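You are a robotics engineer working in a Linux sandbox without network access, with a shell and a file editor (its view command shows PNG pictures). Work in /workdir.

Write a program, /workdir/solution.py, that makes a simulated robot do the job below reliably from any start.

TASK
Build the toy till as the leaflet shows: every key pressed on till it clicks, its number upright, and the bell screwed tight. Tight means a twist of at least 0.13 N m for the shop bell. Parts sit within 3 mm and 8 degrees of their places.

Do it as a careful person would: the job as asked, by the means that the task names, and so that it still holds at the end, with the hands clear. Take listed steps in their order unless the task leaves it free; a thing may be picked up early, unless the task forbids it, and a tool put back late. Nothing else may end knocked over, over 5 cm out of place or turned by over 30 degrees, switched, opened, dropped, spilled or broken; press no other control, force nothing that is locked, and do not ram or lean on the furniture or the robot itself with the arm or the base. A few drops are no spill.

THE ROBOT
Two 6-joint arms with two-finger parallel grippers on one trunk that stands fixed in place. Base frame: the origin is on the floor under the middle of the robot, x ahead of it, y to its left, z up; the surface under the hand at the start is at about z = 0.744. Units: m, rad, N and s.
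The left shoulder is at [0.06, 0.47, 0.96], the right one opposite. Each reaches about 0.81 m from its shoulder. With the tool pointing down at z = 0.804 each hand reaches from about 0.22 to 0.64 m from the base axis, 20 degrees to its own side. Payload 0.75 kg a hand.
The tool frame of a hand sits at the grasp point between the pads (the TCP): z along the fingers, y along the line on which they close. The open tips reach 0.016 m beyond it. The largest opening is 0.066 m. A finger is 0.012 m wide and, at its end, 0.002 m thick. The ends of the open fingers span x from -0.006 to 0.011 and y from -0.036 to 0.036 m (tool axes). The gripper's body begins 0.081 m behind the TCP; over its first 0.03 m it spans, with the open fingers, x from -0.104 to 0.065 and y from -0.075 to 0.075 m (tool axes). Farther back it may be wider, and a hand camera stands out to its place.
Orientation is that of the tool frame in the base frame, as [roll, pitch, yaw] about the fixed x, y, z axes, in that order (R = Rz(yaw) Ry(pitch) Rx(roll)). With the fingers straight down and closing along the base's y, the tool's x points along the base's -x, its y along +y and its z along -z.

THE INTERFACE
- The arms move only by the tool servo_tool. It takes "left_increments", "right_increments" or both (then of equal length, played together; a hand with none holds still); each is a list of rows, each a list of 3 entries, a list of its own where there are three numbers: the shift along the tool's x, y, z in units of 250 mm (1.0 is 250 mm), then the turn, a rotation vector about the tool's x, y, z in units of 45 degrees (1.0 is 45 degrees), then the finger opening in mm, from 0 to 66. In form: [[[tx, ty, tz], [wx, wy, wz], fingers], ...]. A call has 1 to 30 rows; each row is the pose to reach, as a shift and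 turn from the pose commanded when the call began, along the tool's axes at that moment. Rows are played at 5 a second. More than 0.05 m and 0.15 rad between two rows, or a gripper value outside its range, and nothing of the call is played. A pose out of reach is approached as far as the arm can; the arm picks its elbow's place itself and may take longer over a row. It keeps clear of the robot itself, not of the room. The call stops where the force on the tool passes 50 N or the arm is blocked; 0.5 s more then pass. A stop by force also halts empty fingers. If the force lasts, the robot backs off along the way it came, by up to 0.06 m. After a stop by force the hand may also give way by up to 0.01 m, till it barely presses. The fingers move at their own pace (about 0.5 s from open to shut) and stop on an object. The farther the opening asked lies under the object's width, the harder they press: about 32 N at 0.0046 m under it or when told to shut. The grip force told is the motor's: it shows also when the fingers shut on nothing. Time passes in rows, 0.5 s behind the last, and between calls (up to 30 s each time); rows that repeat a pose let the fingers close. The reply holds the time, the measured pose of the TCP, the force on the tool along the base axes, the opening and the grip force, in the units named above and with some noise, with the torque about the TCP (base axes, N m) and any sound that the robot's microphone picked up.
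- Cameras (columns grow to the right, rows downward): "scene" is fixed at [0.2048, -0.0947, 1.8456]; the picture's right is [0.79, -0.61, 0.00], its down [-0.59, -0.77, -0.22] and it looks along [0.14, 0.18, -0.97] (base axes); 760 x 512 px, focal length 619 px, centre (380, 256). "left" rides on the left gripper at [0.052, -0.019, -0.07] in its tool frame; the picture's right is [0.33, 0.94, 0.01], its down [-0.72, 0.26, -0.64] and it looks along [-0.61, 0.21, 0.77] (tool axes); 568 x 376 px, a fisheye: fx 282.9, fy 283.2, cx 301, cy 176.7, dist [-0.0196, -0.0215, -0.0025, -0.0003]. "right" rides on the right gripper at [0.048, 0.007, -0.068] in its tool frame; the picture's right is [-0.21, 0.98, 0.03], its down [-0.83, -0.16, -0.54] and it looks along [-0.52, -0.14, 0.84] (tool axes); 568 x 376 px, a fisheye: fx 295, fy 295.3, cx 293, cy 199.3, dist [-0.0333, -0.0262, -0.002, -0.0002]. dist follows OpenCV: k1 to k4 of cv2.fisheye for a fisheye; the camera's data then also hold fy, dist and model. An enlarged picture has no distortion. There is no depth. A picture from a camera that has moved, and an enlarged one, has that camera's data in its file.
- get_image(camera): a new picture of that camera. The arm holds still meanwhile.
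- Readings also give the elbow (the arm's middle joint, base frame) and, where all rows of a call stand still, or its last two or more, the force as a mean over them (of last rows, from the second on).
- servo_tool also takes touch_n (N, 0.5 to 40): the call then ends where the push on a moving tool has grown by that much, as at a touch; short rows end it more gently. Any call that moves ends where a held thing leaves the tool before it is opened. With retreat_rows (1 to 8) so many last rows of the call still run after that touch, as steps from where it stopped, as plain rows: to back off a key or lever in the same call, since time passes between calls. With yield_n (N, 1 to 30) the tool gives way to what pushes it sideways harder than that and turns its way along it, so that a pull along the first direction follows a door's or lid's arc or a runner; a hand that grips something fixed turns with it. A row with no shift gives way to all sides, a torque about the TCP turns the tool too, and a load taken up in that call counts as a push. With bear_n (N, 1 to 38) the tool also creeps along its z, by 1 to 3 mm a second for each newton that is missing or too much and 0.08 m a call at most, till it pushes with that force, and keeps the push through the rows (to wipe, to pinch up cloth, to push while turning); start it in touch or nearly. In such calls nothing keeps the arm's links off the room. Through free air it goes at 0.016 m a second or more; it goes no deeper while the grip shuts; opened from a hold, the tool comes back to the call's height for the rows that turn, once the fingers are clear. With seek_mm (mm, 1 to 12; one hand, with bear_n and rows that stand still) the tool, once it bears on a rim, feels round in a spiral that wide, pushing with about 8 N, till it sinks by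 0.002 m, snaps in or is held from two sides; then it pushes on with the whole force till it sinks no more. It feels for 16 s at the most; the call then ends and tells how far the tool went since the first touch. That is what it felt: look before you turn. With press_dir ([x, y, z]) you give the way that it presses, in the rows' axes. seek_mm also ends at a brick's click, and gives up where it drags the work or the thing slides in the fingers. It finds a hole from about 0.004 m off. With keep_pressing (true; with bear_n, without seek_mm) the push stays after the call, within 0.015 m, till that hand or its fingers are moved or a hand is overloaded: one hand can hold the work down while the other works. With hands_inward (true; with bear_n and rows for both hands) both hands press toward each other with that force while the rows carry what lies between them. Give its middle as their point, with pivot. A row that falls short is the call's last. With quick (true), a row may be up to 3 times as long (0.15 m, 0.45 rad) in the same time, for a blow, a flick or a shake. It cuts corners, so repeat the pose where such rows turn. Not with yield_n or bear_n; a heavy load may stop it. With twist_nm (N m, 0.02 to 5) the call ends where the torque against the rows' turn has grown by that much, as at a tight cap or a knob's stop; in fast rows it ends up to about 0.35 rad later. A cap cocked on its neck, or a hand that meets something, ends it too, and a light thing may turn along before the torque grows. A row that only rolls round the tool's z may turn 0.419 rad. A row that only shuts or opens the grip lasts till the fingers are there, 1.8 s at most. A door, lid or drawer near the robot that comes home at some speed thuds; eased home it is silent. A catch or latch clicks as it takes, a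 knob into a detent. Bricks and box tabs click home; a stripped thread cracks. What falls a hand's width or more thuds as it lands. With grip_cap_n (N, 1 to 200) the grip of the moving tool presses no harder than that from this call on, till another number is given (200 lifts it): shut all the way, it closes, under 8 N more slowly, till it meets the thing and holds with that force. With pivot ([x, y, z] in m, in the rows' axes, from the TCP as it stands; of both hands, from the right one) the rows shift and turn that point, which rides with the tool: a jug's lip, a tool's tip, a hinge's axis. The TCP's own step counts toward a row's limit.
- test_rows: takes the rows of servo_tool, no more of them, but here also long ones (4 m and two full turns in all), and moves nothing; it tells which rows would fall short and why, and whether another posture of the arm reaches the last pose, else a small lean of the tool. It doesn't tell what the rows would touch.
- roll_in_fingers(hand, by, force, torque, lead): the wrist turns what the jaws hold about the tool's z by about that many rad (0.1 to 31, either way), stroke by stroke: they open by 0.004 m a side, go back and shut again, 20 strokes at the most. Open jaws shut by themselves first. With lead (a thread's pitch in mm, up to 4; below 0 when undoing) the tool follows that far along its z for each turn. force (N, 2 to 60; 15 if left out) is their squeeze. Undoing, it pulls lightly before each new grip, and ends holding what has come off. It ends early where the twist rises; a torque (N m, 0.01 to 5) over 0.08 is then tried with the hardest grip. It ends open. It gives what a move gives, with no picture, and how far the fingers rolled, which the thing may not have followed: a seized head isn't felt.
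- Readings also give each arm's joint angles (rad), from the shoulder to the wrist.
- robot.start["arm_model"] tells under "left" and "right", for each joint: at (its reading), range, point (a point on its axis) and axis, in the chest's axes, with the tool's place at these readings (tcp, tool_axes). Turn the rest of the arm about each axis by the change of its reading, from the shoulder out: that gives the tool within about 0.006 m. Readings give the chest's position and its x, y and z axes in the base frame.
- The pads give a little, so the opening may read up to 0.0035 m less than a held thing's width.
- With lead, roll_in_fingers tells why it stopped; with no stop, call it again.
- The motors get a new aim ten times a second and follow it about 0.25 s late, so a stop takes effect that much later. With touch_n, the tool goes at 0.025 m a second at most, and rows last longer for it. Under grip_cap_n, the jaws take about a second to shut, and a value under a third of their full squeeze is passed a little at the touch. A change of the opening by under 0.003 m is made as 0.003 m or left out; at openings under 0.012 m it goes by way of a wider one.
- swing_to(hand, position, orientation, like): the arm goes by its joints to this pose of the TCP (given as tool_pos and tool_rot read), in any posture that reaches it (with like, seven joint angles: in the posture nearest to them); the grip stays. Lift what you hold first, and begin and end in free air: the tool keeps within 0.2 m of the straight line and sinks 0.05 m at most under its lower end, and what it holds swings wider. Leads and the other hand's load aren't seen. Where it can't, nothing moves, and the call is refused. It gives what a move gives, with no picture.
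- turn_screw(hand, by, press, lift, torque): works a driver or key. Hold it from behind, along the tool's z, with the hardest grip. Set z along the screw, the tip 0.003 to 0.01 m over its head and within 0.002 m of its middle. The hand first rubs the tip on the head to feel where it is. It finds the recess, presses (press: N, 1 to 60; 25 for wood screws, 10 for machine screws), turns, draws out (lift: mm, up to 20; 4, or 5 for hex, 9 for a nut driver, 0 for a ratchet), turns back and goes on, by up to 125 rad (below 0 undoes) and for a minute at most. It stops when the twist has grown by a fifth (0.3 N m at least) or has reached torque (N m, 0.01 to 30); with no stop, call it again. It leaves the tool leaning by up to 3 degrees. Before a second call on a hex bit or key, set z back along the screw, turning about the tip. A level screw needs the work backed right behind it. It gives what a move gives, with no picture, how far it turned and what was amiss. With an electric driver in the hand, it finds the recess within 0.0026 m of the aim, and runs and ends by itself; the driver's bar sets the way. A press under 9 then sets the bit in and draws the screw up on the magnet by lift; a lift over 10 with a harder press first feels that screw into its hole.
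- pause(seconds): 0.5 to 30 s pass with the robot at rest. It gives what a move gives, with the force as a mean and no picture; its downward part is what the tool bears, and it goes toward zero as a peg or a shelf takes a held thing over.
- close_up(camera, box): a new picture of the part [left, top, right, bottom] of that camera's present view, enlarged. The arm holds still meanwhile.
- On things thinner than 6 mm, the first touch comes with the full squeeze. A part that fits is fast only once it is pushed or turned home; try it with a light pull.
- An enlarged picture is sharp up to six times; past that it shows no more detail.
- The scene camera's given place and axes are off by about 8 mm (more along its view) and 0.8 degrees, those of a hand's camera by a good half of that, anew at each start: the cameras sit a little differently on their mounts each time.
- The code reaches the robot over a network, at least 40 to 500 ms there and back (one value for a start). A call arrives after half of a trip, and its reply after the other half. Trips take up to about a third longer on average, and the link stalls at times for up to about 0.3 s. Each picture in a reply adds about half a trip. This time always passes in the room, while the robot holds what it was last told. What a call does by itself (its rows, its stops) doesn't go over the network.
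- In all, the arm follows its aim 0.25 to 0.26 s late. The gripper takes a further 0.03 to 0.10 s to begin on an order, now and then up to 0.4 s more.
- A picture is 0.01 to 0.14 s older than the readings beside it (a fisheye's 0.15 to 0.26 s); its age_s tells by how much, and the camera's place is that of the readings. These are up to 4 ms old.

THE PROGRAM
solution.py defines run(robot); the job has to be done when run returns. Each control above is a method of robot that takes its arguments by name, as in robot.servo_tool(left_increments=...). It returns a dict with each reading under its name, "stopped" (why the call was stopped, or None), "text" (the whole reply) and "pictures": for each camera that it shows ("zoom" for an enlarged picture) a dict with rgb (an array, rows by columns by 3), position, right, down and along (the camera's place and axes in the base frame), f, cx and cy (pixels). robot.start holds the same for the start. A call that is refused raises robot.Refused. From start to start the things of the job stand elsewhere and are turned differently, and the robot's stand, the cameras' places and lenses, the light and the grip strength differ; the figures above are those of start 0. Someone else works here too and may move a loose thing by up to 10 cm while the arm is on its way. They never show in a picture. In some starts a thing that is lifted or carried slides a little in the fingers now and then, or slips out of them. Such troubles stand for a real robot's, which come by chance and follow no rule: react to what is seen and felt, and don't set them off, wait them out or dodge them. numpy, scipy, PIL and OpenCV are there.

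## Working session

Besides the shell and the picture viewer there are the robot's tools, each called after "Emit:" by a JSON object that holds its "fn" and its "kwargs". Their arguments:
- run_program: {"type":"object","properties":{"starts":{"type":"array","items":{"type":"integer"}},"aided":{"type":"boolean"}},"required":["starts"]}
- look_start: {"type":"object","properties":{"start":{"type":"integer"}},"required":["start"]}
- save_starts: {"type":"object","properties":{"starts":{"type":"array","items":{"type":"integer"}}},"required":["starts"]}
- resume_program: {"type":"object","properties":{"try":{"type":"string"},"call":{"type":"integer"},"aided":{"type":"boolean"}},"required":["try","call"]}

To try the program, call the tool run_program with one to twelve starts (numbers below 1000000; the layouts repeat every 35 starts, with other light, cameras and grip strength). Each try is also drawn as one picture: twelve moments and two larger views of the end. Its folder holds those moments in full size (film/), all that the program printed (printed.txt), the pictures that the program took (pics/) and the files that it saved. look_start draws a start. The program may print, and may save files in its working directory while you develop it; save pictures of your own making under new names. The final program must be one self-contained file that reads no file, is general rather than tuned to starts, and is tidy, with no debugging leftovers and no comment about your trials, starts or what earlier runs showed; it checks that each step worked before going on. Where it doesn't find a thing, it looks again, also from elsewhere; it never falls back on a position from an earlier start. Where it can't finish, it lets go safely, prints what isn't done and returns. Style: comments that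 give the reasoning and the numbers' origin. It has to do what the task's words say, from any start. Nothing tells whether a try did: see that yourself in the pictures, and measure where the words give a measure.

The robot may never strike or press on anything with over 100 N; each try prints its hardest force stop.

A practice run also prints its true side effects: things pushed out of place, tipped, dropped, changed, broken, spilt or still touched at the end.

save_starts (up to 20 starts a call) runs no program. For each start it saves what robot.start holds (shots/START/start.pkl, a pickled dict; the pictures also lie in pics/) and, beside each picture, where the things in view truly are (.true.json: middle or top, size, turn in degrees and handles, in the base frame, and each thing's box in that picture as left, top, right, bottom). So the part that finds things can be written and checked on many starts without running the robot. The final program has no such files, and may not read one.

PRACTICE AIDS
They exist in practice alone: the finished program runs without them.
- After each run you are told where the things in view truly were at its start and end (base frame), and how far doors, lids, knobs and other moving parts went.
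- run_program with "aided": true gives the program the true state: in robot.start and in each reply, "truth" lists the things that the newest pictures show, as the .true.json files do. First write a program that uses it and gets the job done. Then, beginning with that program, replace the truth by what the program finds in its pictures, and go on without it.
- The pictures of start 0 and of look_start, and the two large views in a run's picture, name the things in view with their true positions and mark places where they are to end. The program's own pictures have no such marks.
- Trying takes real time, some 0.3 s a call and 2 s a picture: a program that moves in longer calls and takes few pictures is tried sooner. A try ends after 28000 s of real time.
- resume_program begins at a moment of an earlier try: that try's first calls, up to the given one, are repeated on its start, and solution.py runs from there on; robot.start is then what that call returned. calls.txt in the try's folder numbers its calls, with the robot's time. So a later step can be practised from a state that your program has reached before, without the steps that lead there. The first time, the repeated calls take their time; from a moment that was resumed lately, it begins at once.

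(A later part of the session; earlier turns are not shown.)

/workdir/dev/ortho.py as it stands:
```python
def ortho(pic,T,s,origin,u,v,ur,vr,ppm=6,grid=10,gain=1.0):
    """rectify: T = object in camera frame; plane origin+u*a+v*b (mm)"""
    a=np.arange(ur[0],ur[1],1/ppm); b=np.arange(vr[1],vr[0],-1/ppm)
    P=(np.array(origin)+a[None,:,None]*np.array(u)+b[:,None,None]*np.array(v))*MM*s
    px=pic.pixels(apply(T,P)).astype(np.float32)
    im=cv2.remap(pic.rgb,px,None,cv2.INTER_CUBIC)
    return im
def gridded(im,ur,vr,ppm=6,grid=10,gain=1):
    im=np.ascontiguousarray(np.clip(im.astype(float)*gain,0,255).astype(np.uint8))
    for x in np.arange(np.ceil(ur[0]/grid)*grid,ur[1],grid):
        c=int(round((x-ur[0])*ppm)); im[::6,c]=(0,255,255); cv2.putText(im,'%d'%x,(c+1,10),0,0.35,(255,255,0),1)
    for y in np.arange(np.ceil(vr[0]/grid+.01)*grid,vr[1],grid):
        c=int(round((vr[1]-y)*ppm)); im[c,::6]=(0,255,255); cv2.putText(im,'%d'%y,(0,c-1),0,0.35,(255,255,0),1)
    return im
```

```bash
cd /workdir && cat src/h_plan.py && cat dev/n.sh && cat dev/common.py
```

```text
# ---------------------------------------------------------------- planning grasps and places

LEEWAY = 5 * MM                                      # between each open finger and the part
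REGRASP = 2.5                                        # the cost of setting a part down and taking it anew
DRAWN = 64 * MM                                      # the drawer stands out this far when the hand lets go of it
THREAD = 5 * MM                                      # the bell stands this high before it is screwed
STOPOVERS = [(0.27, 0)] + [(x, side * y) for side in (1, -1) for x, y in ((0.27, 0.13), (0.38, 0.16), (0.36, 0.32), (0.42, 0.5))]


def askew(tools):
    """Each tool pose turned and leant about its fingertips; the closing fingers then bring the part into line."""
    tips = tools[:, :3, 3] + tools[:, :3, :3] @ FINGERTIP
    for yaw, lean in itertools.product((0, -20 * DEG, 20 * DEG), np.array([0, -3, 3, -12, 12, -22, 22]) * DEG):
        leant = tools.copy()
        leant[:, :3, :3] = Rz(yaw) @ Rotation.from_rotvec(np.cross(Z, tools[:, :3, 1]) * lean).as_matrix() @ tools[:, :3, :3]
        leant[:, :3, 3] = tips - leant[:, :3, :3] @ FINGERTIP + Z * abs(lean) * 0.015
        yield leant, 15 * yaw ** 2 + 25 * lean ** 2


class Planner(Cell):
    """Chooses hands, grasps and places by their costs. Hands always come and go straight up and down."""

    def __init__(self, robot):
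        super().__init__(robot)
        self.site, self.route = None, []             # where the till is built, and its poses on the way there

    def obstacles(self, part, price=np.inf):
        """Maps of heights, each with what it costs to dip into it: known things, their nearness, and the clutter."""
        known = self.heights([part])
        clutter = self.clutter.copy()
        if part.pose is not None:                    # right beside a part, the views can't tell how high things are
            stamp(clutter, part.pose[:3, 3] + circle(part.radius + 0.02, 0), self.table)
        return [(cv2.dilate(known, disc(2 * MM)), price), (cv2.dilate(known, disc(6 * MM)), 0.4), (clutter, 4.0)]

    def crowding(self, arm, tools, openings, obstacles):
        """The cost of what the hand would touch, or nearly, at each of these poses."""
        cost = np.zeros(len(tools))
        for opening in np.unique(openings):
            some, hull = openings == opening, arm.hull(min(opening, OPEN))
            clouds = np.float32(hull @ tools[some, :3, :3].transpose(0, 2, 1) + tools[some, None, :3, 3])
            low, cells = clouds[..., 2] - np.interp(hull[:, 2], [-0.03, 0.01], [4 * MM, -MM]), cells_of(clouds)
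            cost[some] = sum(np.where(np.any(low < heights[cells], 1), price, 0) for heights, price in obstacles)
        return cost

    def holds(self, arm, part, poses, obstacles, seating=False, grasps=None, loosely=False):
        """The cost of each grasp, and the tool's pose for it, with the part at each of these poses (all the same way up)."""
        spare = -MM if grasps else MM if loosely else 6 * MM            # a plan leaves room for the part to sit a little otherwise
        grasps, widths = grasps or (part.grasps, part.widths)
        local = (part.twins[:, None] @ grasps).reshape(-1, 4, 4)
        up = poses[0, 2, :3] @ local[:, :3, :3]
        tilt = np.arccos(np.clip(-up[:, 2], -1, 1))
        # The bell is turned by the wrist, so there the tool must be upright. Elsewhere a tilt only makes aiming harder.
        usable = np.flatnonzero((tilt < (3 if seating and part.name == "bell" else 55) * DEG) & (np.abs(up[:, 1]) < 0.3))
        if seating and part.name == "drawer":        # the camera must face the till, and see it between fingers that are far apart
            usable = usable[(local[usable, 1, 0] < -0.5) & (widths[usable % len(grasps)] == widths.max())]
        which = usable % len(grasps)
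        bias = (tilt[usable] / ((24 if seating else 45) * DEG)) ** 2 + 20 * up[usable, 1] ** 2
        plain = (poses[:, None] @ local[usable]).reshape(-1, 4, 4)
        slot = (np.arange(len(poses))[:, None] * len(grasps) + which).ravel()
        openings = np.tile(widths[which], len(poses)) + LEEWAY * (1 if seating else 4 if loosely else 2)
        best, best_tools = np.full(len(poses) * len(grasps), np.inf), np.zeros((len(poses) * len(grasps), 4, 4))
        for tools, extra in askew(plain) if loosely and len(plain) else [(plain, 0)]:
            cost = arm.strain(tools, spare) * (1 + seating) + np.tile(bias, len(poses)) + extra
            ok = np.flatnonzero(np.isfinite(cost))
            cost[ok] += self.crowding(arm, tools[ok], openings[ok], obstacles)
            if seating:                              # the camera sees more of the till when it looks inward
                cost += 0.4 + 3 * np.sum(tools[:, :2, 0] * (tools[:, :2, 3] - self.till.pose[:2, 3]), 1)
                cost += sum(2.0 * (tools[:, :3, 0] @ side > 0.85) for side in part.tried)
            better = np.flatnonzero(cost < best[slot])
            better = better[np.argsort(-cost[better])]
            best[slot[better]], best_tools[slot[better]] = cost[better], tools[better]
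        return best.reshape(len(poses), -1), best_tools.reshape(len(poses), -1, 4, 4)

    def seat_of(self, part):
        """Where the hand has to bring a part: its place, but for the drawer and the bell, which have a way to go from there."""
        return self.till.pose @ shifted(part.place, {"drawer": -Y * DRAWN, "bell": Z * THREAD}.get(part.name, 0) * self.scale)

    def footprint(self, site, margin=0.0):
        """The corners of what the till needs of the table; till the drawer is in, with room for it and a finger in front."""
        front = -100 if self.parts["drawer"].on else -225
        return apply(site, ring(220 * self.scale + 2 * margin / MM, (82 - front) * self.scale + 2 * margin / MM, 0, 0,
                                0, (82 + front) / 2 * self.scale) * MM)

    def swept(self):
        """Points round the ground that the till passes over on the way to its site, with 1 cm to spare."""
        return np.vstack([apply(T, self.till.points * 1.1) for T in self.route])

    def free_spots(self, part):
        """Places with room for the part and the fingers round it, one near each of some handy points."""
        free = stamp(np.uint8(self.floor & (self.heights([part]) < self.table + MM)), self.swept(), 0)
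        room = cv2.distanceTransform(stamp(free, self.footprint(self.site), 0), cv2.DIST_L2, 5)[::4, ::4] * CELL
        room -= norm(part.points[:, :2]).max()
        places = CORNER + np.argwhere(room > 0.015) * 4 * CELL
        merit = np.minimum(room[room > 0.015], 0.045)
        return np.unique([places[np.argmax(merit - 0.3 * norm(places - near))] for near in STOPOVERS if len(places)], axis=0)

    def lying(self, part, R):
        """Poses on the free spots, in each of twelve yaws, of the part turned by R."""
        return np.array([pose([*spot, self.table - (part.points @ R[2]).min()], Rz(yaw) @ R)
                         for spot in self.free_spots(part) for yaw in np.arange(12) * 30 * DEG])

    def stopovers(self, part, obstacles):
        """Poses on free table, upright and, for a part that isn't, on its sides too; and each arm's holds on them."""
        ways = [] if part.name in SLOTS else [np.eye(3)]
        if abs(part.pose[2, 1]) > 0.5 if part.name in SLOTS else part.pose[2, 2] < 0.9:
            ways += [(rest @ S)[:3, :3] for rest, _ in part.rests[1:] for S in part.lookalikes]
        ways = [ways[k] for k in np.unique(np.round([R[2] for R in ways], 3) + 0.0, axis=0, return_index=True)[1]]
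        groups = [poses for poses in (self.lying(part, R) for R in ways) if len(poses)]
        costs = [np.vstack([np.zeros((0, len(part.grasps)))] + [self.holds(arm, part, poses, obstacles)[0] for poses in groups])
                 for arm in self.arms.values()]
        return [T for poses in groups for T in poses], np.array(costs)

    def picks(self, part, obstacles):
        """For each arm and grasp, the cost of taking the part from where it lies, and the tool's pose."""
        for loosely in (False, True):
            costs, tools = zip(*[self.holds(arm, part, part.pose[None], obstacles, loosely=loosely) for arm in self.arms.values()])
            if np.isfinite(costs).any():
                break
        return np.vstack(costs), np.vstack(tools)

    def movable(self, part):
        """Whether a part can be got out of the way. A coin is better left in its rack."""
        return part.name not in SLOTS and np.isfinite(self.picks(part, self.obstacles(part))[0]).any()

    def plan(self, part, park=False):
        """The first leg of the part's cheapest way to its seat: arm, grip's width, tool's pose, and the stopover if any."""
        arms, obstacles = list(self.arms.values()), self.obstacles(part)
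        if park:
            onward = np.array([self.holds(arm, part, (self.site @ part.place)[None], [])[0][0] for arm in arms]).clip(0, 20)
            direct = np.full_like(onward, np.inf)
        else:
            onward = direct = np.array([self.holds(arm, part, self.seat_of(part)[None], obstacles, True)[0][0] for arm in arms])
        (pick, tools), stopover = self.picks(part, obstacles), None
        if np.min(pick + direct) > pick.min() + onward.min() + REGRASP:
            poses, costs = self.stopovers(part, obstacles)
            for _ in range(4 * bool(poses)):         # each round allows one more stopover on the way
                via = costs + np.min(costs + onward[:, None], (0, 2))[:, None] + REGRASP
                onward = np.minimum(direct, via.min(1))
                k, grasp = np.unravel_index(np.argmin(pick + onward), pick.shape)
                stopover = poses[via[k, :, grasp].argmin()] if onward[k, grasp] < direct[k, grasp] else None
                if park:
                    break
        total = pick + (direct if stopover is None else onward)
        k, grasp = np.unravel_index(total.argmin(), pick.shape)
        note("plan", part.name, arms[k].hand, pick[k, grasp], total.min(), tools[k, grasp], stopover)
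        if np.isinf(total.min()):
            raise Trouble(f"no hand can take the {part} from where it lies")
        return arms[k], part.widths[grasp], tools[k, grasp], stopover

    def sites(self):
        """Places for building the till, best first: on free table, and with every seat in reach of an upright hand."""
        poses = np.array([pose([x, y, self.table], Rz(yaw)) for x in np.arange(0.30, 0.53, 0.02)
                          for y in np.arange(-0.2, 0.21, 0.02) for yaw in np.arange(24) * 15 * DEG])
        shoulders = np.array([arm.chain.shoulder[:2] for arm in self.arms.values()])[:, None]
        low, high = (f(self.footprint(np.eye(4), 0.012), 0) for f in (np.min, np.max))
        ground = np.array(list(itertools.product(*np.linspace(low[:2], high[:2], 20).T, [0], [1])))
        cells = cells_of(ground @ poses.transpose(0, 2, 1))
        # The till itself must stand on the table; the drawer in front of it had better be over the table too.
        blocked = np.maximum(self.heights([self.till, *self.pieces]), self.clutter) > self.table + MM
        cost = np.sum(2.0 * blocked[cells] + ~self.floor[cells] * np.where(ground[:, 1] > -0.09, 1, 0.05), 1)
        for part in self.pieces:
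            hand_at = part.place[:, 3] - [0, 0.17 * (part.name == "drawer"), 0, 0]
            # An upright tool reaches 0.59 m from the shoulder, a tilted one 0.7 m.
            costs = (np.maximum(norm((poses @ hand_at)[:, :2] - shoulders) - 0.54, 0) / 0.07) ** 2
            costs += (np.maximum(0.27 - (poses @ hand_at)[:, 0], 0) / 0.03) ** 2              # near the robot's own plate
            if part.name in ("bell", "drawer"):
                costs *= 30 if part.name == "bell" else 3
            if part.pose is not None:
                away = norm(part.pose[:2, 3] - shoulders)
                costs += (away > max(0.66, away.min())) * (30 if part.name in SLOTS else 2 * REGRASP)
                at = np.einsum("nji,nj->ni", poses[:, :2, :2], part.pose[:2, 3] - poses[:, :2, 3])
                in_the_way = norm(at - at.clip(low[:2], high[:2])) < part.radius
                cost += in_the_way * (100 if not self.movable(part) else 0.8 if part.name in STEMS else 1.6)
            cost += costs.min(0)
        cost += 0.3 * np.abs(wrap(np.arctan2(poses[:, 1, 0], poses[:, 0, 0]) - yaw_of(self.till.pose)))
        note("site", poses[cost.argmin()], cost.min())
        best = np.argsort(cost)[:150]
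        return poses[best], cost[best]
#!/bin/bash
# dev/n.sh RUN [lo hi] : with a range all notes, else a digest
for f in /workdir/runs/${1/_/_start}*/notes.txt; do
[ -n "$2" ] && [[ $f != */${1/_/_start}/* ]] && continue
if [ -n "$2" ]; then awk -v a=$2 -v b=$3 '{n=substr($1,2)+0; if(n>=a&&n<=b)print}' $f | grep -v -e judge -e CHECKP | cut -c1-200 | sed 's/ [0-9]*s / /; s/-0 /0 /g'
else echo "== $(basename $(dirname $f))"; python3 /workdir/dev/digest.py $f; fi; done
import sys,time,glob; sys.path.insert(0,'/workdir/dev')
from ld import *
for f in sorted(glob.glob('/workdir/src/[a-y]_*.py'))+['/workdir/dev/ba.py']: exec(compile(open(f).read(),f,'exec'))
np.set_printoptions(precision=1,suppress=True,linewidth=200)
def fing(ch,gap): return [(FINGERS[s],inv(ch.mount)@pose([0,s*gap/2,0])) for s in(1,-1)]
def calpic(p,CH):
    h=p['cam']; c=CH[h]; q=c.ik_many(toolT(p['last'],h)[None])[0][0]
    pic=Picture(p,c.fk(q+c.offsets)@c.mount); pic.others=fing(c,p['last'][h+'_finger_gap']); return pic
exec(open('/workdir/dev/ortho.py').read())
def note(*a): pass
def stream(path):
    out=[]
    with open(path,'rb') as f:
        while True:
            try: out.append(pickle.load(f))
            except EOFError: return out
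def looks(run,lo=0,hi=10**9):
    out=[]
    for d in stream(f'/workdir/runs/{run}/looks.pkl'):
        if not lo<=d['n']<=hi: continue
        rgb=cv2.imdecode(d['png'],1) if d['file'] is None else np.ascontiguousarray(cv2.imread(f"/workdir/runs/{run}/pics/{d['file']}")[...,::-1])
        p=Picture(dict(rgb=rgb,f=d['f'],cx=d['centre'][0]+.5,cy=d['centre'][1]+.5),d['pose'],[(FINGERS[s],inv(d['mount'])@pose([0,s*d['gap']/2,0])) for s in(1,-1)])
        p.n,p.hand,p.q,p.gap,p.mount=d['n'],d['hand'],d['q'],d['gap'],d['mount']; out.append(p)
    return out
def start_of(run):
    st,d=pickle.load(open(sorted(glob.glob(f'/workdir/runs/{run}/cp/*.pkl'),key=lambda f:int(f.split('/')[-1][:-4]))[0],'rb'))
    for p in st['pictures'].values(): p['rgb']=np.zeros(p['shape'],np.uint8)
    return st,d[1]
import json
NAMES={'till body':'till','cash insert':'drawer','display post':'post','price display':'display','paper roll':'roll','gold play coin':'gold','silver play coin':'silver','brown play coin':'brown',**{f'number {w} key':str(i) for i,w in enumerate('zero one two three four five six seven eight nine'.split())}}
def truth(s,till):
    T={NAMES[t['name']]:pose([*t['centre'][:2],t['foot_top_z'][0]],Rz(t['yaw']*DEG)) for t in json.load(open(glob.glob(f'/workdir/shots/{s}/pics/*scene.true.json')[0]))['things']}
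    return {k:till@inv(T['till'])@v for k,v in T.items()}
class D(dict): __getattr__=dict.get
def adjust(make,par,O,free=None,its=9,reach=.008):
    """O: [pic,guess,scale,others,prior]"""
    for it in range(its):
        sl=(1.0 if it<its/3 else 0.5 if it<its*2/3 else 0.25)*MM; F=[]
        for pic,g,s,oth,pr in O:
            f=fit_shape(pic,[x.resized(s) for x in make(D(par))],g,pr,reach,oth,sl); f.guess,f.prior=g,pr; F.append(f)
        par,sd,r=bundle(lambda p:make(D(p)),par,free or list(par),[(o[0],f,o[2]) for o,f in zip(O,F) if f.share>.4],sig=0.7,slack=sl)
    print(round(r,2),' '.join(f'{k}={par[k]:.2f}({sd[k]:.2f})' for k in sd),np.round([f.share*100 for f in F]).astype(int))
    return par,F
_t=open('/workdir/dev/devtail.py').read(); _pk=pickle; _ST={}
exec(_t[_t.index('def _fmt'):_t.index('def note')]+_t[_t.index('def restore'):_t.index('_run=run')])
def cell_at(run,n=None,cls=None):
    class R: start={}
    fs=sorted(glob.glob(f'/workdir/runs/{run}/cp/*.pkl'),key=lambda f:int(f.split('/')[-1][:-4]))
    return restore(cls or globals().get('Builder') or globals().get('Handler') or globals().get('Planner') or Cell,R(),fs[n or 0] if not n or n<20 else f'/workdir/runs/{run}/cp/{n}.pkl')
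def mapimg(c):
    im=np.zeros(GRID+(3,),np.uint8); im[c.floor]=(90,90,90); im[c.clutter>c.table+MM]=(150,100,40)
    h=c.heights(); im[h>c.table+MM]=(60,120,220)
    if getattr(c,'site',None) is not None: cv2.polylines(im,[cv2.convexHull(np.int32(np.stack(cells_of(c.footprint(c.site))[::-1],-1)))],True,(255,255,0))
    im=np.ascontiguousarray(im[::-1,::-1])
    for p in c.parts.values():
        if p.pose is not None: i,j=cells_of(p.pose[:3,3]); cv2.putText(im,p.name[:3],(int(GRID[1]-j-3),int(GRID[0]-i+3)),0,0.35,(255,255,255))
    return im[60:430,130:770]
```

```bash
cd /workdir && cat src/i_hand.py
```

```text
# ---------------------------------------------------------------- taking and setting down

HOVER = 0.05                                         # over a grasp; the post's top is 36 mm over the fingertips
WEIGHTS = {"till": 5.0, "drawer": 1.5}               # N, by the arm's sag under them; the other parts weigh next to nothing


class Handler(Planner):
    """Takes parts up and sets them down, looking before and after."""

    def see_again(self, arm, part):
        """Looks whether a part still lies as it did, within a few mm, and notes how it lies now."""
        was, rack = part.pose, self.parts["rack"]
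        if part.on is rack:
            pic = arm.look(apply(rack.pose, rack.points * [1.2, 1.8, 3]))
            others = self.hiding(pic, [rack] + [coin for coin in self.pieces if coin.on is rack])
            T, share = settle_lying(pic, rack, rack.pose, others, 8 * MM)
            if share > 0.6:
                self.put(rack, T)
            score, T = next(((s, P) for coin, s, P in coins_in_rack(pic, self.parts, T, others) if coin is part), (0, None))
        else:
            pic = arm.look_at(apply(was, part.middle), part.radius + 0.02)
            others = self.hiding(pic, [part])
            score, T = judge(pic, part, *settle_lying(pic, part, was, others, 8 * MM), others, True)
        note("see_again", part.name, score, T if T is None else step_to(was, T) * 1e3)
        if score == 0:
            self.find(part, was[:3, 3])
            return False
        part.pose = T
        return np.all(np.abs(step_to(was, T)) < [6 * MM] * 3 + [0.15] * 3)

    def check_on(self, part):
        arm = self.nearest_arm(part.pose[:3, 3])
        if self.view_from(arm, part.pose[:3, 3], 0.24):
            self.see_again(arm, part)

    def built(self, pic):
        """The solids of the till and of the parts on it, in the till's frame.

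        The drawer's front, and any side seen so aslant that it mirrors the table, would give false edges; they are masked.
        """
        camera = (inv(self.till.pose) @ pic.pose)[:3, 3]
        masks = [mask.resized(self.scale) for mask in SIDES
                 if mask is SIDES[0] or 0 < (camera - mask.middle * self.scale)[:2] @ unit(mask.middle[:2]) < 0.4 * camera[2]]
        return self.till.solids + masks + [solid.moved(inv(self.till.pose) @ part.pose, part.name in STEMS)
                                           for part in self.pieces if part.on is self.till for solid in part.solids]

    def see_till(self, arm, reach=8 * MM):
        """Measures the till from where the hand is."""
        till = self.till
        pic = arm.look(apply(till.pose, TILL[0].points * self.scale * 1.15))
        others = self.hiding(pic, [till] + [part for part in self.pieces if part.on is till]) + self.in_hand(arm)
        solids, level = self.built(pic), levelled(till.pose, till.pose[2, 3])
        T, share = settle(pic, solids, level, others, reach)
        if share < 0.75:
            T, share = max((T, share), settle(pic, solids, level, others, 0.025), key=lambda f: f[1])
        note("see_till", share, step_to(till.pose, T) * 1e3)
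        if share < (0.5 if norm((T - level)[:3, 3]) < 3 * MM else 0.6):
            raise Trouble("the till is not seen where it was")
        self.put(till, T)

    def find_till_again(self):
        """Looks for the till from above, wherever about its last place it may now stand."""
        till = self.till
        for spin, arm in itertools.product((0, 60 * DEG), sorted(self.arms.values(), key=lambda a: a.hand != self.busy)):
            if self.view_from(arm, till.pose[:3, 3], 0.38, spin):
                pic = arm.look_at(till.pose[:3, 3], 0.27)
                T, share = settle(pic, self.built(pic), till.pose, pic.fingers, 0.012)
                if share < 0.8:
                    fit = find_till(pic, self.table, self.built(pic))
                    if fit.share > share:
                        T, share = settle(pic, self.built(pic), levelled(pic.pose @ fit.T, self.table), pic.fingers, 8 * MM)
                note("find_till_again", share, T)
                if share > 0.7:
                    return self.put(till, T)
        raise Trouble("the till is not to be seen")

    @staticmethod
    def in_hand(arm):
        return [(arm.part.solids, inv(arm.chain.mount) @ arm.held)] if arm.part else []

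    def see_held(self, arm):
        """Measures how the part sits in the fingers. Flat between the pads it can only slide and swivel.

        An outline tells a swivel poorly, and with more freedom still it may settle on a bevel's inner edges.
        So each freedom is given only where the fit is much the better for it.
        """
        part, mount = arm.part, arm.chain.mount
        if not arm.holding:
            raise Trouble(f"the {part} has slipped out of the fingers")
        if part.name == "bell":                      # it mirrors the fingers, and shows no outline between them
            return
        pic = arm.look(apply(arm.tool @ arm.held, part.middle + (part.points - part.middle) * (1 + 0.012 / part.radius)))
        ray = unit((apply(arm.held, part.middle) - mount[:3, 3]) * [1, 0, 1])

        def fitted(reach, depth=0.0, swivel=0.0, play=0.003, skew=0.0005):
            held = pose(FINGERTIP - Ry(swivel) @ FINGERTIP + depth * ray, Ry(swivel)) @ arm.held
            prior = belief([4 * MM, 0.04 * skew, 2 * MM, skew, play, skew], held)
            rough = fit_shape(pic, part.solids, inv(mount) @ held, prior, reach, pic.fingers, reach / 14)
            return fit_shape(pic, part.solids, rough.T, prior, MM, pic.fingers, 0.2 * MM)

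        best = fitted(4 * MM)
        if best.share < 0.9:
            best = max(best, fitted(3 * MM, -3 * MM), fitted(3 * MM, 3 * MM), key=lambda f: f.share)
        for enough, skew in ((0.8, 0.0005), (0.55, 0.02)):
            if best.share < enough:
                rival = max([fitted(0.012, skew=skew)] + [fitted(9 * MM, 0, a, 0.12, skew) for a in (0, -0.25, 0.25, -0.5, 0.5)],
                            key=lambda f: round(f.share, 1))
                best = rival if rival.share > max(best.share + 0.12, 0.7) else best
        note("see_held", part.name, best.share, arm.gap * 1e3, best.share and step_to(np.eye(4), mount @ best.T @ inv(arm.held)) * 1e3)
        if best.share > 0.55:
            arm.held = mount @ best.T

    def steer(self, arm, T, within, way=Z, tries=3):
        """Trims the tool till the fingertips are near where T has them, and tells how near; along way, a third counts.

        Each order lands about 1 mm off at random, so this is a matter of trying again.
        """
        for k in range(tries + 1):
            miss = apply(T, FINGERTIP) - apply(arm.tool, FINGERTIP)
            off = norm(miss - 2 / 3 * (miss @ way) * way)
            if off < within or k == tries:
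                note("steer", k, miss * 1e3)
                return off
            arm.trim(T)

    def take(self, arm, part, width, tool):
        """From the hover over a part: down, with the fingers as wide as its neighbours allow, and grip."""
        ways = width + 2 * LEEWAY * np.array([2.4, 2, 1.5, 1])
        free = self.crowding(arm, np.array([tool] * 3), ways[:3] + 4 * MM, self.obstacles(part)[:1]) == 0
        arm.grip(ways[np.argmax([*free, True])])
        arm.check(arm.line(raised(tool, 0.5 * MM), 0.08))
        if self.steer(arm, tool, 2 * MM, tool[:3, 1]) > 6 * MM:
            raise Trouble(f"the fingers don't get down beside the {part}")
        arm.check(arm.grip(0, 2))
        note("grip", part.name, arm.gap * 1e3, width * 1e3, arm.reply[arm.hand + "_grip_force"])
        if abs(arm.gap - width) > min(4.5 * MM, 0.7 * width):
            raise Trouble(f"the fingers shut to {arm.gap / MM:.1f} mm on the {part}")
        grasps = (part.twins[:, None] @ part.grasps).reshape(-1, 4, 4)
        found = inv(part.pose) @ arm.tool
        grasp = grasps[np.argmin(np.sum((grasps - found) ** 2 * [1, 1, 1, 1e3], (1, 2)))]
        arm.part, arm.held = part, inv(nudge(grasp, step_to(grasp, found) * [1, 0, 1, 0, 1, 0]))
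        arm.span, arm.origin, arm.load = arm.gap, part.pose, WEIGHTS.get(part.name, 0.0)
        part.pose = part.on = None

    def let_go(self, arm, T, leeway=LEEWAY):
        """Opens the fingers a little, with the part at rest at pose T, and draws the hand up.

        A light part can cling to a pad. Shutting the fingers over it tells; then it is pressed down and let go again.
        """
        part, tool, arm.load = arm.part, arm.tool, 0.0
        for _ in range(3):
            arm.grip(arm.span + 2 * leeway + MM, 2)
            part.pose, arm.part = T, None
            arm.rise(HOVER, 0.1)
            arm.grip(0)
            if arm.gap < 2 * MM:
                return arm.check(arm.grip(OPEN))
            part.pose, arm.part = None, part
            arm.check(arm.line(raised(tool, -2 * MM), 0.04, learn=False))
        part.on = None
        raise Trouble(f"the {part} clings to the fingers")

    def tool_for(self, arm, T, seating=False):
        """The tool's pose that has the held part at pose T, or at a twin of it."""
        cost, tools = self.holds(arm, arm.part, T[None], self.obstacles(arm.part, 10.0), seating,
                                 (inv(arm.held)[None], np.array([arm.gap])))
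        if np.isinf(cost[0, 0]):
            raise Trouble(f"the {arm.part} has turned in the fingers")
        return tools[0, 0]

    def set_down(self, arm, T):
        self.travel(arm, raised(self.tool_for(arm, T), 0.03))
        self.see_held(arm)
        arm.load = 0.0                               # the table is to bear it
        arm.check(arm.line(self.tool_for(arm, T), 0.05, learn=False))
        self.let_go(arm, T)

    def put_aside(self, arm):
        """Lays the held part on free table: upright if the hand can, else as it hangs in the fingers; or back where it lay."""
        part, grasp = arm.part, (inv(arm.held)[None], np.array([arm.gap]))
        obstacles = self.obstacles(part, 10.0)
        for R in (part.rests[0][0][:3, :3], (arm.tool @ arm.held)[:3, :3]):
            poses = self.lying(part, R)
            cost = self.holds(arm, part, poses, obstacles, grasps=grasp)[0][:, 0] if len(poses) else [np.inf]
            if np.isfinite(np.min(cost)):
                return self.set_down(arm, poses[np.argmin(cost)])
        self.set_down(arm, arm.origin)

    def fetch(self, part, park=False):
        """Gets the part into a hand that can seat it; or, to park it, onto free table."""
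        for _ in range(8):
            arm, width, tool, stopover = self.plan(part, park)
            grasp, arm.opening = inv(part.pose) @ tool, OPEN
            self.travel(arm, raised(tool, HOVER))
            if self.see_again(arm, part):
                self.take(arm, part, width, part.pose @ grasp)
                arm.rise(0.045)
                self.see_held(arm)
                if stopover is None:
                    return arm
                self.set_down(arm, stopover)
                if park:
                    return arm
        raise Trouble(f"the {part} could not be taken")

    def in_the_way(self, part):
        """Whether a part lies on the till's site; or on its way there, unless it can't be moved and the till must go over it."""
        corners, points = self.footprint(np.eye(4), 0.01), apply(part.pose, part.points)
        corners[:, 1] = corners[:, 1].clip(-0.1 if part.name == "drawer" else -1)
        return overlap(apply(self.site, corners), points) or overlap(self.swept(), points) and self.movable(part)

    def clear_site(self):
        """Parks what lies on the till's site; then makes sure that nothing near it has been moved onto it meanwhile."""
        for _ in range(3):
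            for part in sorted(filter(self.in_the_way, self.pieces), key=lambda p: -p.pose[1, 3]):
                self.fetch(part, park=True)
            for part in sorted(self.pieces, key=lambda p: p.pose[1, 3]):
                if overlap(self.footprint(self.site, 0.1), apply(part.pose, part.points)):
                    self.check_on(part)
            if not any(map(self.in_the_way, self.pieces)):
                return
        raise Trouble("the till's site can't be cleared")

    def till_move(self, sites, costs):
        """Settles on one of these sites and on the route there. Gives the arm that carries the till, and its grasp's number."""
        till, obstacles, arms, totals = self.till, self.obstacles(self.till), list(self.arms.values()), []
        tips = till.grasps[:, :3, 3] + till.grasps[:, :3, :3] @ FINGERTIP
        off_centre = 60 * norm(tips[:, :2] * (1 - np.abs(till.grasps[:, :2, 1])))       # its weight would swivel it between the pads
        for arm in arms:
            cost, tools = self.holds(arm, till, np.array([till.pose, *sites]), obstacles)
            # A stretched arm barely lifts the till. Leaning the tool brings the wrist, 0.2 m behind it, nearer the shoulder.
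            cost += (np.maximum(norm(tools[..., :2, 3] - 0.2 * tools[..., :2, 2] - arm.chain.shoulder[:2]) - 0.48, 0) / 0.04) ** 2
            totals.append(cost[0] + cost[1:] + off_centre + np.reshape(costs, (-1, 1)))
        for index in np.argsort(totals, None)[:np.isfinite(totals).sum()]:
            a, site, k = np.unravel_index(index, np.shape(totals))
            shift, angle = (sites[site] - till.pose)[:3, 3], yaw_of(sites[site] @ inv(till.pose))
            route = [pose(till.pose[:3, 3] + s * shift, Rz(s * s * angle) @ till.pose[:3, :3]) for s in np.linspace(0, 1, 13)]
            angles, ok = arms[a].chain.ik_many(np.array([raised(T @ till.grasps[k], 0.04) for T in route]), -4 * MM)
            if ok.all() and np.abs(np.diff(angles, axis=0)).max() < 0.7:
                note("till_move", totals[a][site, k], arms[a].hand, till.grasps[k], sites[site])
                self.site, self.route = sites[site], route
                return arms[a], k
        self.site = None
        raise Trouble("no hand can carry the till")

    def bring_till(self):
        """Clears a site that both hands reach, and carries the till there by a key's stem."""
        till = self.till
        if self.site is None:
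            self.till_move(*self.sites())
        self.clear_site()
        checkpoint(self, "parked")
        arm, k = self.till_move([self.site], 0)
        grasp, arm.opening = till.grasps[k], OPEN
        self.travel(arm, raised(till.pose @ grasp, HOVER))
        self.see_till(arm)
        passed = np.maximum(self.heights([till]), self.clutter)[stamp(np.zeros(GRID, np.uint8), self.swept(), 1) > 0]
        lift = np.clip(passed.max() - self.table + 0.025, 0.04, 0.085)
        way = [arm.near(raised(T @ grasp, lift)) for T in self.route]
        self.take(arm, till, till.widths[k], till.pose @ grasp)
        # So loaded, the joints' friction alone can read as enough force for a stop; then the way is taken up again.
        for _ in range(4):
            if not arm.follow([way[:1], way], 0.05) or not arm.holding:
                break
            way = way[np.argmin(norm(way - arm.angles)):]
        arm.load = 0.0
        if not arm.holding or norm((arm.tool - self.site @ grasp)[:2, 3]) > 0.03:
            raise Trouble("the till could not be carried to its site")
        arm.check(arm.line(self.site @ grasp, 0.04, learn=False))
        self.let_go(arm, self.site)
        self.see_till(arm, 0.02)
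        if np.any(np.abs(step_to(self.site, till.pose)) > [0.015] * 3 + [0.15] * 3):
            raise Trouble("the till has not come to its site")
        self.site, self.route = till.pose, [till.pose]

    def recover(self):
        """After a trouble: empties the hands, draws them up, and finds out anew where the things near them are."""
        spot = self.arms[self.busy].tool[:3, 3]
        for arm in sorted(self.arms.values(), key=lambda a: a.hand != self.busy):
            if arm.part is self.till:
                T, arm.load = levelled(arm.tool @ arm.held, self.table), 0.0
                if arm.holding:
                    arm.follow([[arm.near(T @ inv(arm.held))]], 0.04, False)
                self.let_go(arm, T)
            elif arm.holding:
                arm.part.tried.append(arm.tool[:3, 0])
                self.withdraw(arm)
                self.see_held(arm)
                self.put_aside(arm)
            elif arm.hand == self.busy:
                arm.part, arm.load = None, 0.0
                arm.grip(max(arm.opening, arm.gap + LEEWAY))
                arm.rise(HOVER * (arm.tool[2, 3] < self.table + 0.2))
        self.find_till_again()
        for part in self.pieces:
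            if part.pose is None:
                self.find(part, spot)
            elif part.on is None and norm((part.pose[:3, 3] - spot)[:2]) < part.radius + 0.07:
                self.check_on(part)

    def withdraw(self, arm):
        """Draws the held part out of its seat, if it is in it."""
        x, y, z = (inv(self.seat_of(arm.part)) @ arm.tool @ arm.held)[:3, 3]
        if arm.part.name == "drawer" and abs(x) < 0.02 and y > -0.07 and z < 0.01:
            arm.check(arm.line(shifted(arm.tool, (-0.075 - y) * self.till.pose[:3, 1]), 0.04, learn=False))
        arm.rise(0.03)
```

```bash
cd /workdir && cat src/j_build.py
```

```text
# ---------------------------------------------------------------- building

# How far (mm) each part goes from its first touch to where the hand leaves it.
DEPTHS = {**dict.fromkeys(STEMS, 10.2), **dict.fromkeys(SLOTS, 11.5), "drawer": 49.3, "bell": 7.6, "roll": 25, "post": 13, "display": 15.5}
# Aims (mm along and across the pads) for one attempt after another. Most seats guide a part in from 1.7 mm off, and
# how it sits is least sure along the pads. A round coin finds its own way along its slot, but has only 1 mm across it.
AIMS = [(0, 0), (0, 0), (2, 0), (-2, 0), (0, 1.5), (0, -1.5), (4, 0), (-4, 0)]
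DRAWER_AIMS = [(0, 0), (0, 1.5), (0, -1.5), (1.5, 0), (-1.5, 0), (1.5, 2), (-1.5, -2), (1.5, -2), (-1.5, 2)]
COIN_AIMS = [(0, across) for across in (0, 1, -1, 2, -2, 0.5, -0.5, 1.5, -1.5, 3, -3)]
PUSH_FITS = (*STEMS, "post", "display")
PRESSES = (10, 18, 27, 36)                           # N; push fits need up to 32
HOME = 1.6 * MM                                      # a part that stands out less is in place: about half of the 3 mm allowed
WOUND = -2.7                                         # a stroke on the bell turns the wrist from here to the opposite angle
TIGHT = 0.13                                         # N m, the twist asked for
DOME = lathed("brown", [(17.3 * np.cos(a), 5.5 + 9.3 * np.sin(a)) for a in np.linspace(0, 1.4, 6)])


class Builder(Handler):
    """The leaflet's steps."""

    def way_out(self, part):
        return self.till.pose[:3, :3] @ (-Y if part.name == "drawer" else Z)

    def standing_out(self, arm):
        """How far the held part is out of its seat."""
        return (arm.tool @ arm.held - self.seat_of(arm.part))[:3, 3] @ self.way_out(arm.part)

    def entered(self, arm):
        """Whether the held part is far enough in to stay: half way; or, as the roll's forks are open, all but 5 mm."""
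        return self.standing_out(arm) < (5 if arm.part.name == "roll" else DEPTHS[arm.part.name] / 2) * MM * self.scale

    def seat_tool(self, arm, out=0.0):
        """The tool's pose with the held part so far out of its seat. The drawer is aimed at the middle of its 2.5 mm of headroom."""
        tool = self.tool_for(arm, self.seat_of(arm.part), True)
        return shifted(tool, out * self.way_out(arm.part) + Z * 1.5 * MM * (arm.part.name == "drawer" and out > 0.03))

    def line_up(self, arm, depth, offset):
        """Brings the held part to 3 mm before its seat, measuring both with the one camera."""
        self.see_till(arm)
        self.see_held(arm)
        arm.check(arm.line(shifted(self.seat_tool(arm, depth + 3.5 * MM), offset), 0.05))
        self.see_till(arm, 2 * MM)
        self.steer(arm, shifted(self.seat_tool(arm, depth + 3 * MM), offset), 0.9 * MM, self.way_out(arm.part), 4)

    def slide_in(self, arm, force):
        """Moves the held part into its seat and presses with this force. Tells how far it still stands out."""
        arm.check(arm.line(self.seat_tool(arm), 0.02, push=-force * self.way_out(arm.part)))
        note("slide_in", arm.part.name, force, inv(self.seat_of(arm.part)) @ arm.tool @ arm.held)
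        return self.standing_out(arm)

    def feed_drawer(self, arm, depth):
        """Slides the drawer in by stages. Where it catches, the light till goes along, and the camera sees that."""
        for out in (depth - 9 * MM, 0.02, 0):
            arm.check(arm.line(self.seat_tool(arm, out), 0.01 if out > 0.03 else 0.025, learn=False))
            self.see_till(arm, 0.012)
            self.see_held(arm)
            note("feed", inv(self.seat_of(arm.part)) @ arm.tool @ arm.held)
            if self.standing_out(arm) > out + (5.5 * MM if out > 0.03 else 0.012):
                break

    def enter(self, arm):
        """Gets the held part into its seat. Where it meets the rim, aims again, at last a little to each side."""
        part = arm.part
        depth, out = DEPTHS[part.name] * MM * self.scale, self.way_out(part)
        self.travel(arm, self.seat_tool(arm, depth + 0.022))
        for along, across in COIN_AIMS if part.name in SLOTS else DRAWER_AIMS if part.name == "drawer" else AIMS:
            self.line_up(arm, depth, (along * np.cross(out, arm.tool[:3, 1]) + across * arm.tool[:3, 1]) * MM)
            if part.name == "drawer":
                self.feed_drawer(arm, depth)
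            elif depth / 2 < self.slide_in(arm, 2) < depth - 2 * MM:
                self.slide_in(arm, 8)
            if self.entered(arm):
                return
            arm.check(arm.line(shifted(arm.tool, (depth + 0.015 - self.standing_out(arm)) * out), 0.05))
        raise Trouble(f"the {part} doesn't go into its seat")

    def place(self, part):
        """Takes a part to its seat, presses it in if it is a push fit, and lets go."""
        arm = self.fetch(part)
        checkpoint(self, "held " + part.name)
        arm.heard = ""
        self.enter(arm)
        for force in PRESSES if part.name in PUSH_FITS else ():
            if "snap" in arm.heard or (self.slide_in(arm, force) < MM and part.name not in STEMS):
                break
        part.clicked = "snap" in arm.heard
        if part.name in STEMS and not part.clicked:  # it may have slid up in the fingers instead of down its stem
            self.see_held(arm)
            if not self.entered(arm):
                raise Trouble(f"the {part} is not on its stem")
        part.on = self.till
        self.let_go(arm, self.seat_of(part), 3 * MM)

    def proud(self, arm, part):
        """How far a part on the till stands out of its place, the one way in which its seat leaves it free; infinite if it isn't seen."""
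        self.see_till(arm)
        place, way = self.till.pose @ part.place, self.way_out(part)
        pic = arm.look_at(apply(part.pose, part.middle), part.radius + 0.02)
        solids, others, outs = part.solids, self.hiding(pic, [part]), (0, 3, 6, 10)
        if part.name == "bell":                      # its skirt mirrors the deck, so only the dome shows
            solids, outs = [DOME.resized(self.scale)], (0, 2, 4, 6, 8)
        if part.name == "drawer":                    # and of the shut drawer, only the knob
            solids, outs = part.solids[3:4], range(0, 90, 4)
        tilt = 0.003 if part.name in STEMS else 0.02
        spread = 4 * MM * np.abs(way @ place[:3, :3]) + 0.3 * MM + X * 1.5 * MM * (part.name in ("roll", "drawer"))
        fit = max((fit_shape(pic, solids, inv(pic.pose) @ shifted(place, out * MM * way), belief([*spread, tilt, tilt, 0.03]),
                             0.7 * MM, others, 0.3 * MM) for out in outs), key=lambda f: f.share)
        note("proud", part.name, fit.share, inv(place) @ pic.pose @ fit.T)
        if fit.share < 0.7:
            return np.inf
        part.pose = pic.pose @ fit.T
        return (part.pose - place)[:3, 3] @ way

    def measure(self, part):
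        """proud, from where the hand is or else from other sides; a doubtful case gets a second view."""
        outs = [self.proud(self.arms[self.busy], part)]
        for spin, side in ((0, 0), (70, 20), (-70, -20), (150, 0)):
            point = apply(part.pose, part.middle - Y * 0.06 * (part.name == "drawer"))
            arm = self.nearest_arm(point)
            if np.isfinite(outs).sum() < 1 + (HOME < min(outs) < 2 * HOME) and self.view_from(arm, point, 0.22, spin * DEG, side * DEG, 20 * DEG):
                outs.append(self.proud(arm, part))
        if np.isinf(min(outs)):
            part.lose()
            raise Trouble(f"the {part} is not seen in its seat")
        return min(outs)

    def poke(self, part, point, poses):
        """The arm, and its tool's pose in the part's frame, that best has shut fingertips at a point of the part."""
        turned = [Rx(a * DEG) @ Ry(b * DEG) @ Rz(c * 90 * DEG) @ DOWN for a in range(-24, 33, 8) for b in range(-24, 25, 8) for c in range(4)]
        tools = np.array([pose(np.array(point) * MM * self.scale - R @ FINGERTIP, R) for R in turned])
        costs = np.array([self.holds(arm, part, np.array(poses), self.obstacles(part), True, (tools, np.full(len(tools), -LEEWAY)))[0].sum(0)
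                          for arm in self.arms.values()])
        k, best = np.unravel_index(costs.argmin(), costs.shape)
        note("poke", HANDS[k], costs.min(), tools[best])
        if np.isinf(costs.min()):
            raise Trouble(f"no hand reaches the {part}")
        arm = self.arms[HANDS[k]]
        return arm, inv(poses[0]) @ self.holds(arm, part, poses[0][None], [], True, (tools[best][None], np.zeros(1)))[1][0, 0]

    def push_home(self, part, force):
        """Pushes with shut fingertips: on the drawer's knob till the till itself gives way by some mm; else on the part's top."""
        drawer = part.name == "drawer"
        point = (0, -82, 12) if drawer else (0, 0, part.points[:, 2].max() / MM / self.scale)
        arm, tool = self.poke(part, point, [part.pose, self.till.pose @ part.place])
        before = 0.012 * self.way_out(part)
        arm.opening, arm.heard = OPEN, ""
        self.travel(arm, shifted(part.pose @ tool, before + 0.04 * Z))
        self.see_till(arm)
        arm.grip(0)
        arm.check(arm.line(shifted(part.pose @ tool, before), 0.06))
        home = self.till.pose @ part.place @ tool
        if drawer:
            arm.check(arm.line(shifted(home, -0.4 * before), 0.03, learn=False))
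        else:
            arm.check(arm.line(home, 0.02, push=-force * Z))
        part.clicked |= "snap" in arm.heard
        arm.check(arm.line(shifted(arm.tool, before), 0.05))
        arm.rise(HOVER)
        arm.grip(OPEN)

    @staticmethod
    def bear(arm, force):
        """Presses down with about this force from where the tool is; with 0, rests there. The wrist keeps its twist."""
        beyond = arm.beyond(-force * Z)
        aim = arm.q + arm.lead(arm.q, np.clip(beyond / 0.002, -1, 1)) + beyond
        arm.check(arm.play([np.r_[aim[:5], arm.aim[5]]] * 2))

    @staticmethod
    def twist(arm, by, step, **options):
        """Rolls the wrist clockwise, so much a row. Tells why it was stopped, if it was, and the twist then read."""
        stopped = arm.play([arm.aim + np.eye(6)[5] * angle for angle in np.r_[np.arange(step, by, step), by, by]], **options)
        return stopped, arm.reply[arm.hand + "_wrist_torque"][2]

    def stroke(self, arm, idle):
        """Turns the gripped bell through the wrist's range, noting the idle twists. Tells whether it met its seat."""
        self.bear(arm, 4)
        for _ in range(6):
            stopped, twist = self.twist(arm, -WOUND / 3, 0.1, twist_nm=0.12)
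            if stopped or twist > np.median(idle) + 0.12:
                return True
            idle.append(twist)
        return False

    def tighten(self, arm, idle):
        """Twists the seated bell on by small steps, bearing down so that the till's feet hold. Tells the twist reached.

        At 20 N m a rad, a step adds 0.1 N m at the most. A reading is good to 0.04 N m, so the twist is taken
        well past the one asked for; where the pads slip before that, many readings are averaged.
        """
        self.bear(arm, 6)
        twists = [0.0] * 3
        while np.mean(twists[-4:]) < TIGHT + 0.07:
            if len(twists) > 100 or arm.gap < 0.02:
                return np.mean(twists[-20:])
            twists.append(self.twist(arm, 0.005, 0.005)[1] - idle)
            note("tighten", [twists[-1] + idle], idle)
        return np.mean(twists[-4:])

    def screw_bell(self, bell):
        """Screws the bell down, stroke by stroke. The twist read while it runs freely is the wrist's own friction."""
        self.measure(bell)
        costs, tools = zip(*[self.holds(arm, bell, self.seat_of(bell)[None], [], True) for arm in self.arms.values()])
        k, _, best = np.unravel_index(np.argmin(costs), np.shape(costs))
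        if np.isinf(np.min(costs)):
            raise Trouble("no hand reaches the bell")
        arm, grasp, idle = self.arms[HANDS[k]], inv(self.seat_of(bell)) @ tools[k][0, best], [0.1]

        def wound_back(height):
            upright = levelled(self.till.pose @ bell.place, (self.till.pose @ bell.place)[2, 3] + height)
            return arm.chain.fk(np.r_[arm.near(upright @ grasp)[:5], WOUND])

        arm.opening = bell.widths[0] + 0.014
        self.travel(arm, wound_back(0.03))
        for _ in range(12):                          # the thread has four turns, which take five strokes
            height = self.proud(arm, bell)
            if np.isinf(height):
                raise Trouble("the bell is not seen on its stud")
            arm.check(arm.line(wound_back(height), 0.05))
            self.steer(arm, wound_back(height), 0.8 * MM)
            arm.check(arm.grip(0, 2))
            twist = self.stroke(arm, idle) and arm.gap > 0.02 and self.tighten(arm, np.median(idle))
            self.bear(arm, 0)
            arm.grip(bell.widths[0] + 0.014, 2)
            if twist > TIGHT + 0.015:
                arm.rise(HOVER)
                if self.measure(bell) > HOME:
                    raise Trouble("the bell binds before it is down")
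                bell.clicked = True
                return print(f"bell: tightened with {twist:.2f} N m")
            if not arm.aim_known:
                arm.rise(0.03)
                self.travel(arm, wound_back(0.03))
            arm.check(arm.follow([[np.r_[arm.angles[:5], WOUND]]]))
        raise Trouble("the bell doesn't get tight")

    def fit(self, part):
        """One step of the leaflet, from whatever state an earlier attempt has left."""
        if part.on is not self.till:
            self.place(part)
        if part.name == "bell" and not part.clicked:
            self.screw_bell(part)
        for force in (*PRESSES[1:], None):
            out = self.measure(part)
            home = out < HOME * (2 if part.name in SLOTS else 1)          # a coin that leans in its slot seems higher
            if home and (part.clicked or part.name not in STEMS):
                part.pose = self.till.pose @ part.place if part.name in PUSH_FITS else part.pose
                return
            if force:
                self.push_home(part, force if part.name in PUSH_FITS else 3)
        raise Trouble(f"the {part} " + ("has not clicked" if home else f"stands out by {out / MM:.1f} mm"))

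    def inspect(self, part):
        point = apply(part.pose, part.middle - Y * 0.06 * (part.name == "drawer"))
        self.view_from(self.nearest_arm(point), point, 0.22, 0, 0, 20 * DEG)
        self.fit(part)

    def persist(self, step, *arguments):
        """Does a step; after a trouble, sorts things out and tries again."""
        for attempt in range(7):
            try:
                if attempt:
                    self.recover()
                return step(*arguments)
            except (Trouble, self.robot.Refused) as trouble:
                note("TROUBLE", trouble)
                print(trouble)
        raise Trouble("that step failed seven times")

    def build(self):
        self.measure_up()
        self.survey()
        self.persist(self.bring_till)
        for part in self.pieces:
            checkpoint(self, "before " + part.name)
            self.persist(self.fit, part)
            part.done = True
        checkpoint(self, "built")
        for part in self.pieces:                     # what has no catch may have been knocked since it went in
            if not part.clicked:
                part.done = False
                self.persist(self.inspect, part)
                part.done = True

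    def retire(self):
        """Lays down what is still held, and folds both arms away."""
        for arm in sorted(self.arms.values(), key=lambda a: a.hand != self.busy):
            try:
                if arm.part:
                    self.recover()
                if arm.hand == self.busy:
                    arm.grip(max(arm.opening, arm.gap + LEEWAY))
                    self.travel(arm, arm.chain.fk(REST))
            except (Trouble, self.robot.Refused) as trouble:
                print(trouble)


def run(robot):
    builder = Builder(robot)
    try:
        builder.build()
        print("The till is built.")
    except (Trouble, robot.Refused) as trouble:
        print(f"Stopped: {trouble}. Not done:", ", ".join(str(part) for part in builder.pieces if not part.done) or "all of it")
    finally:
        builder.retire()
```

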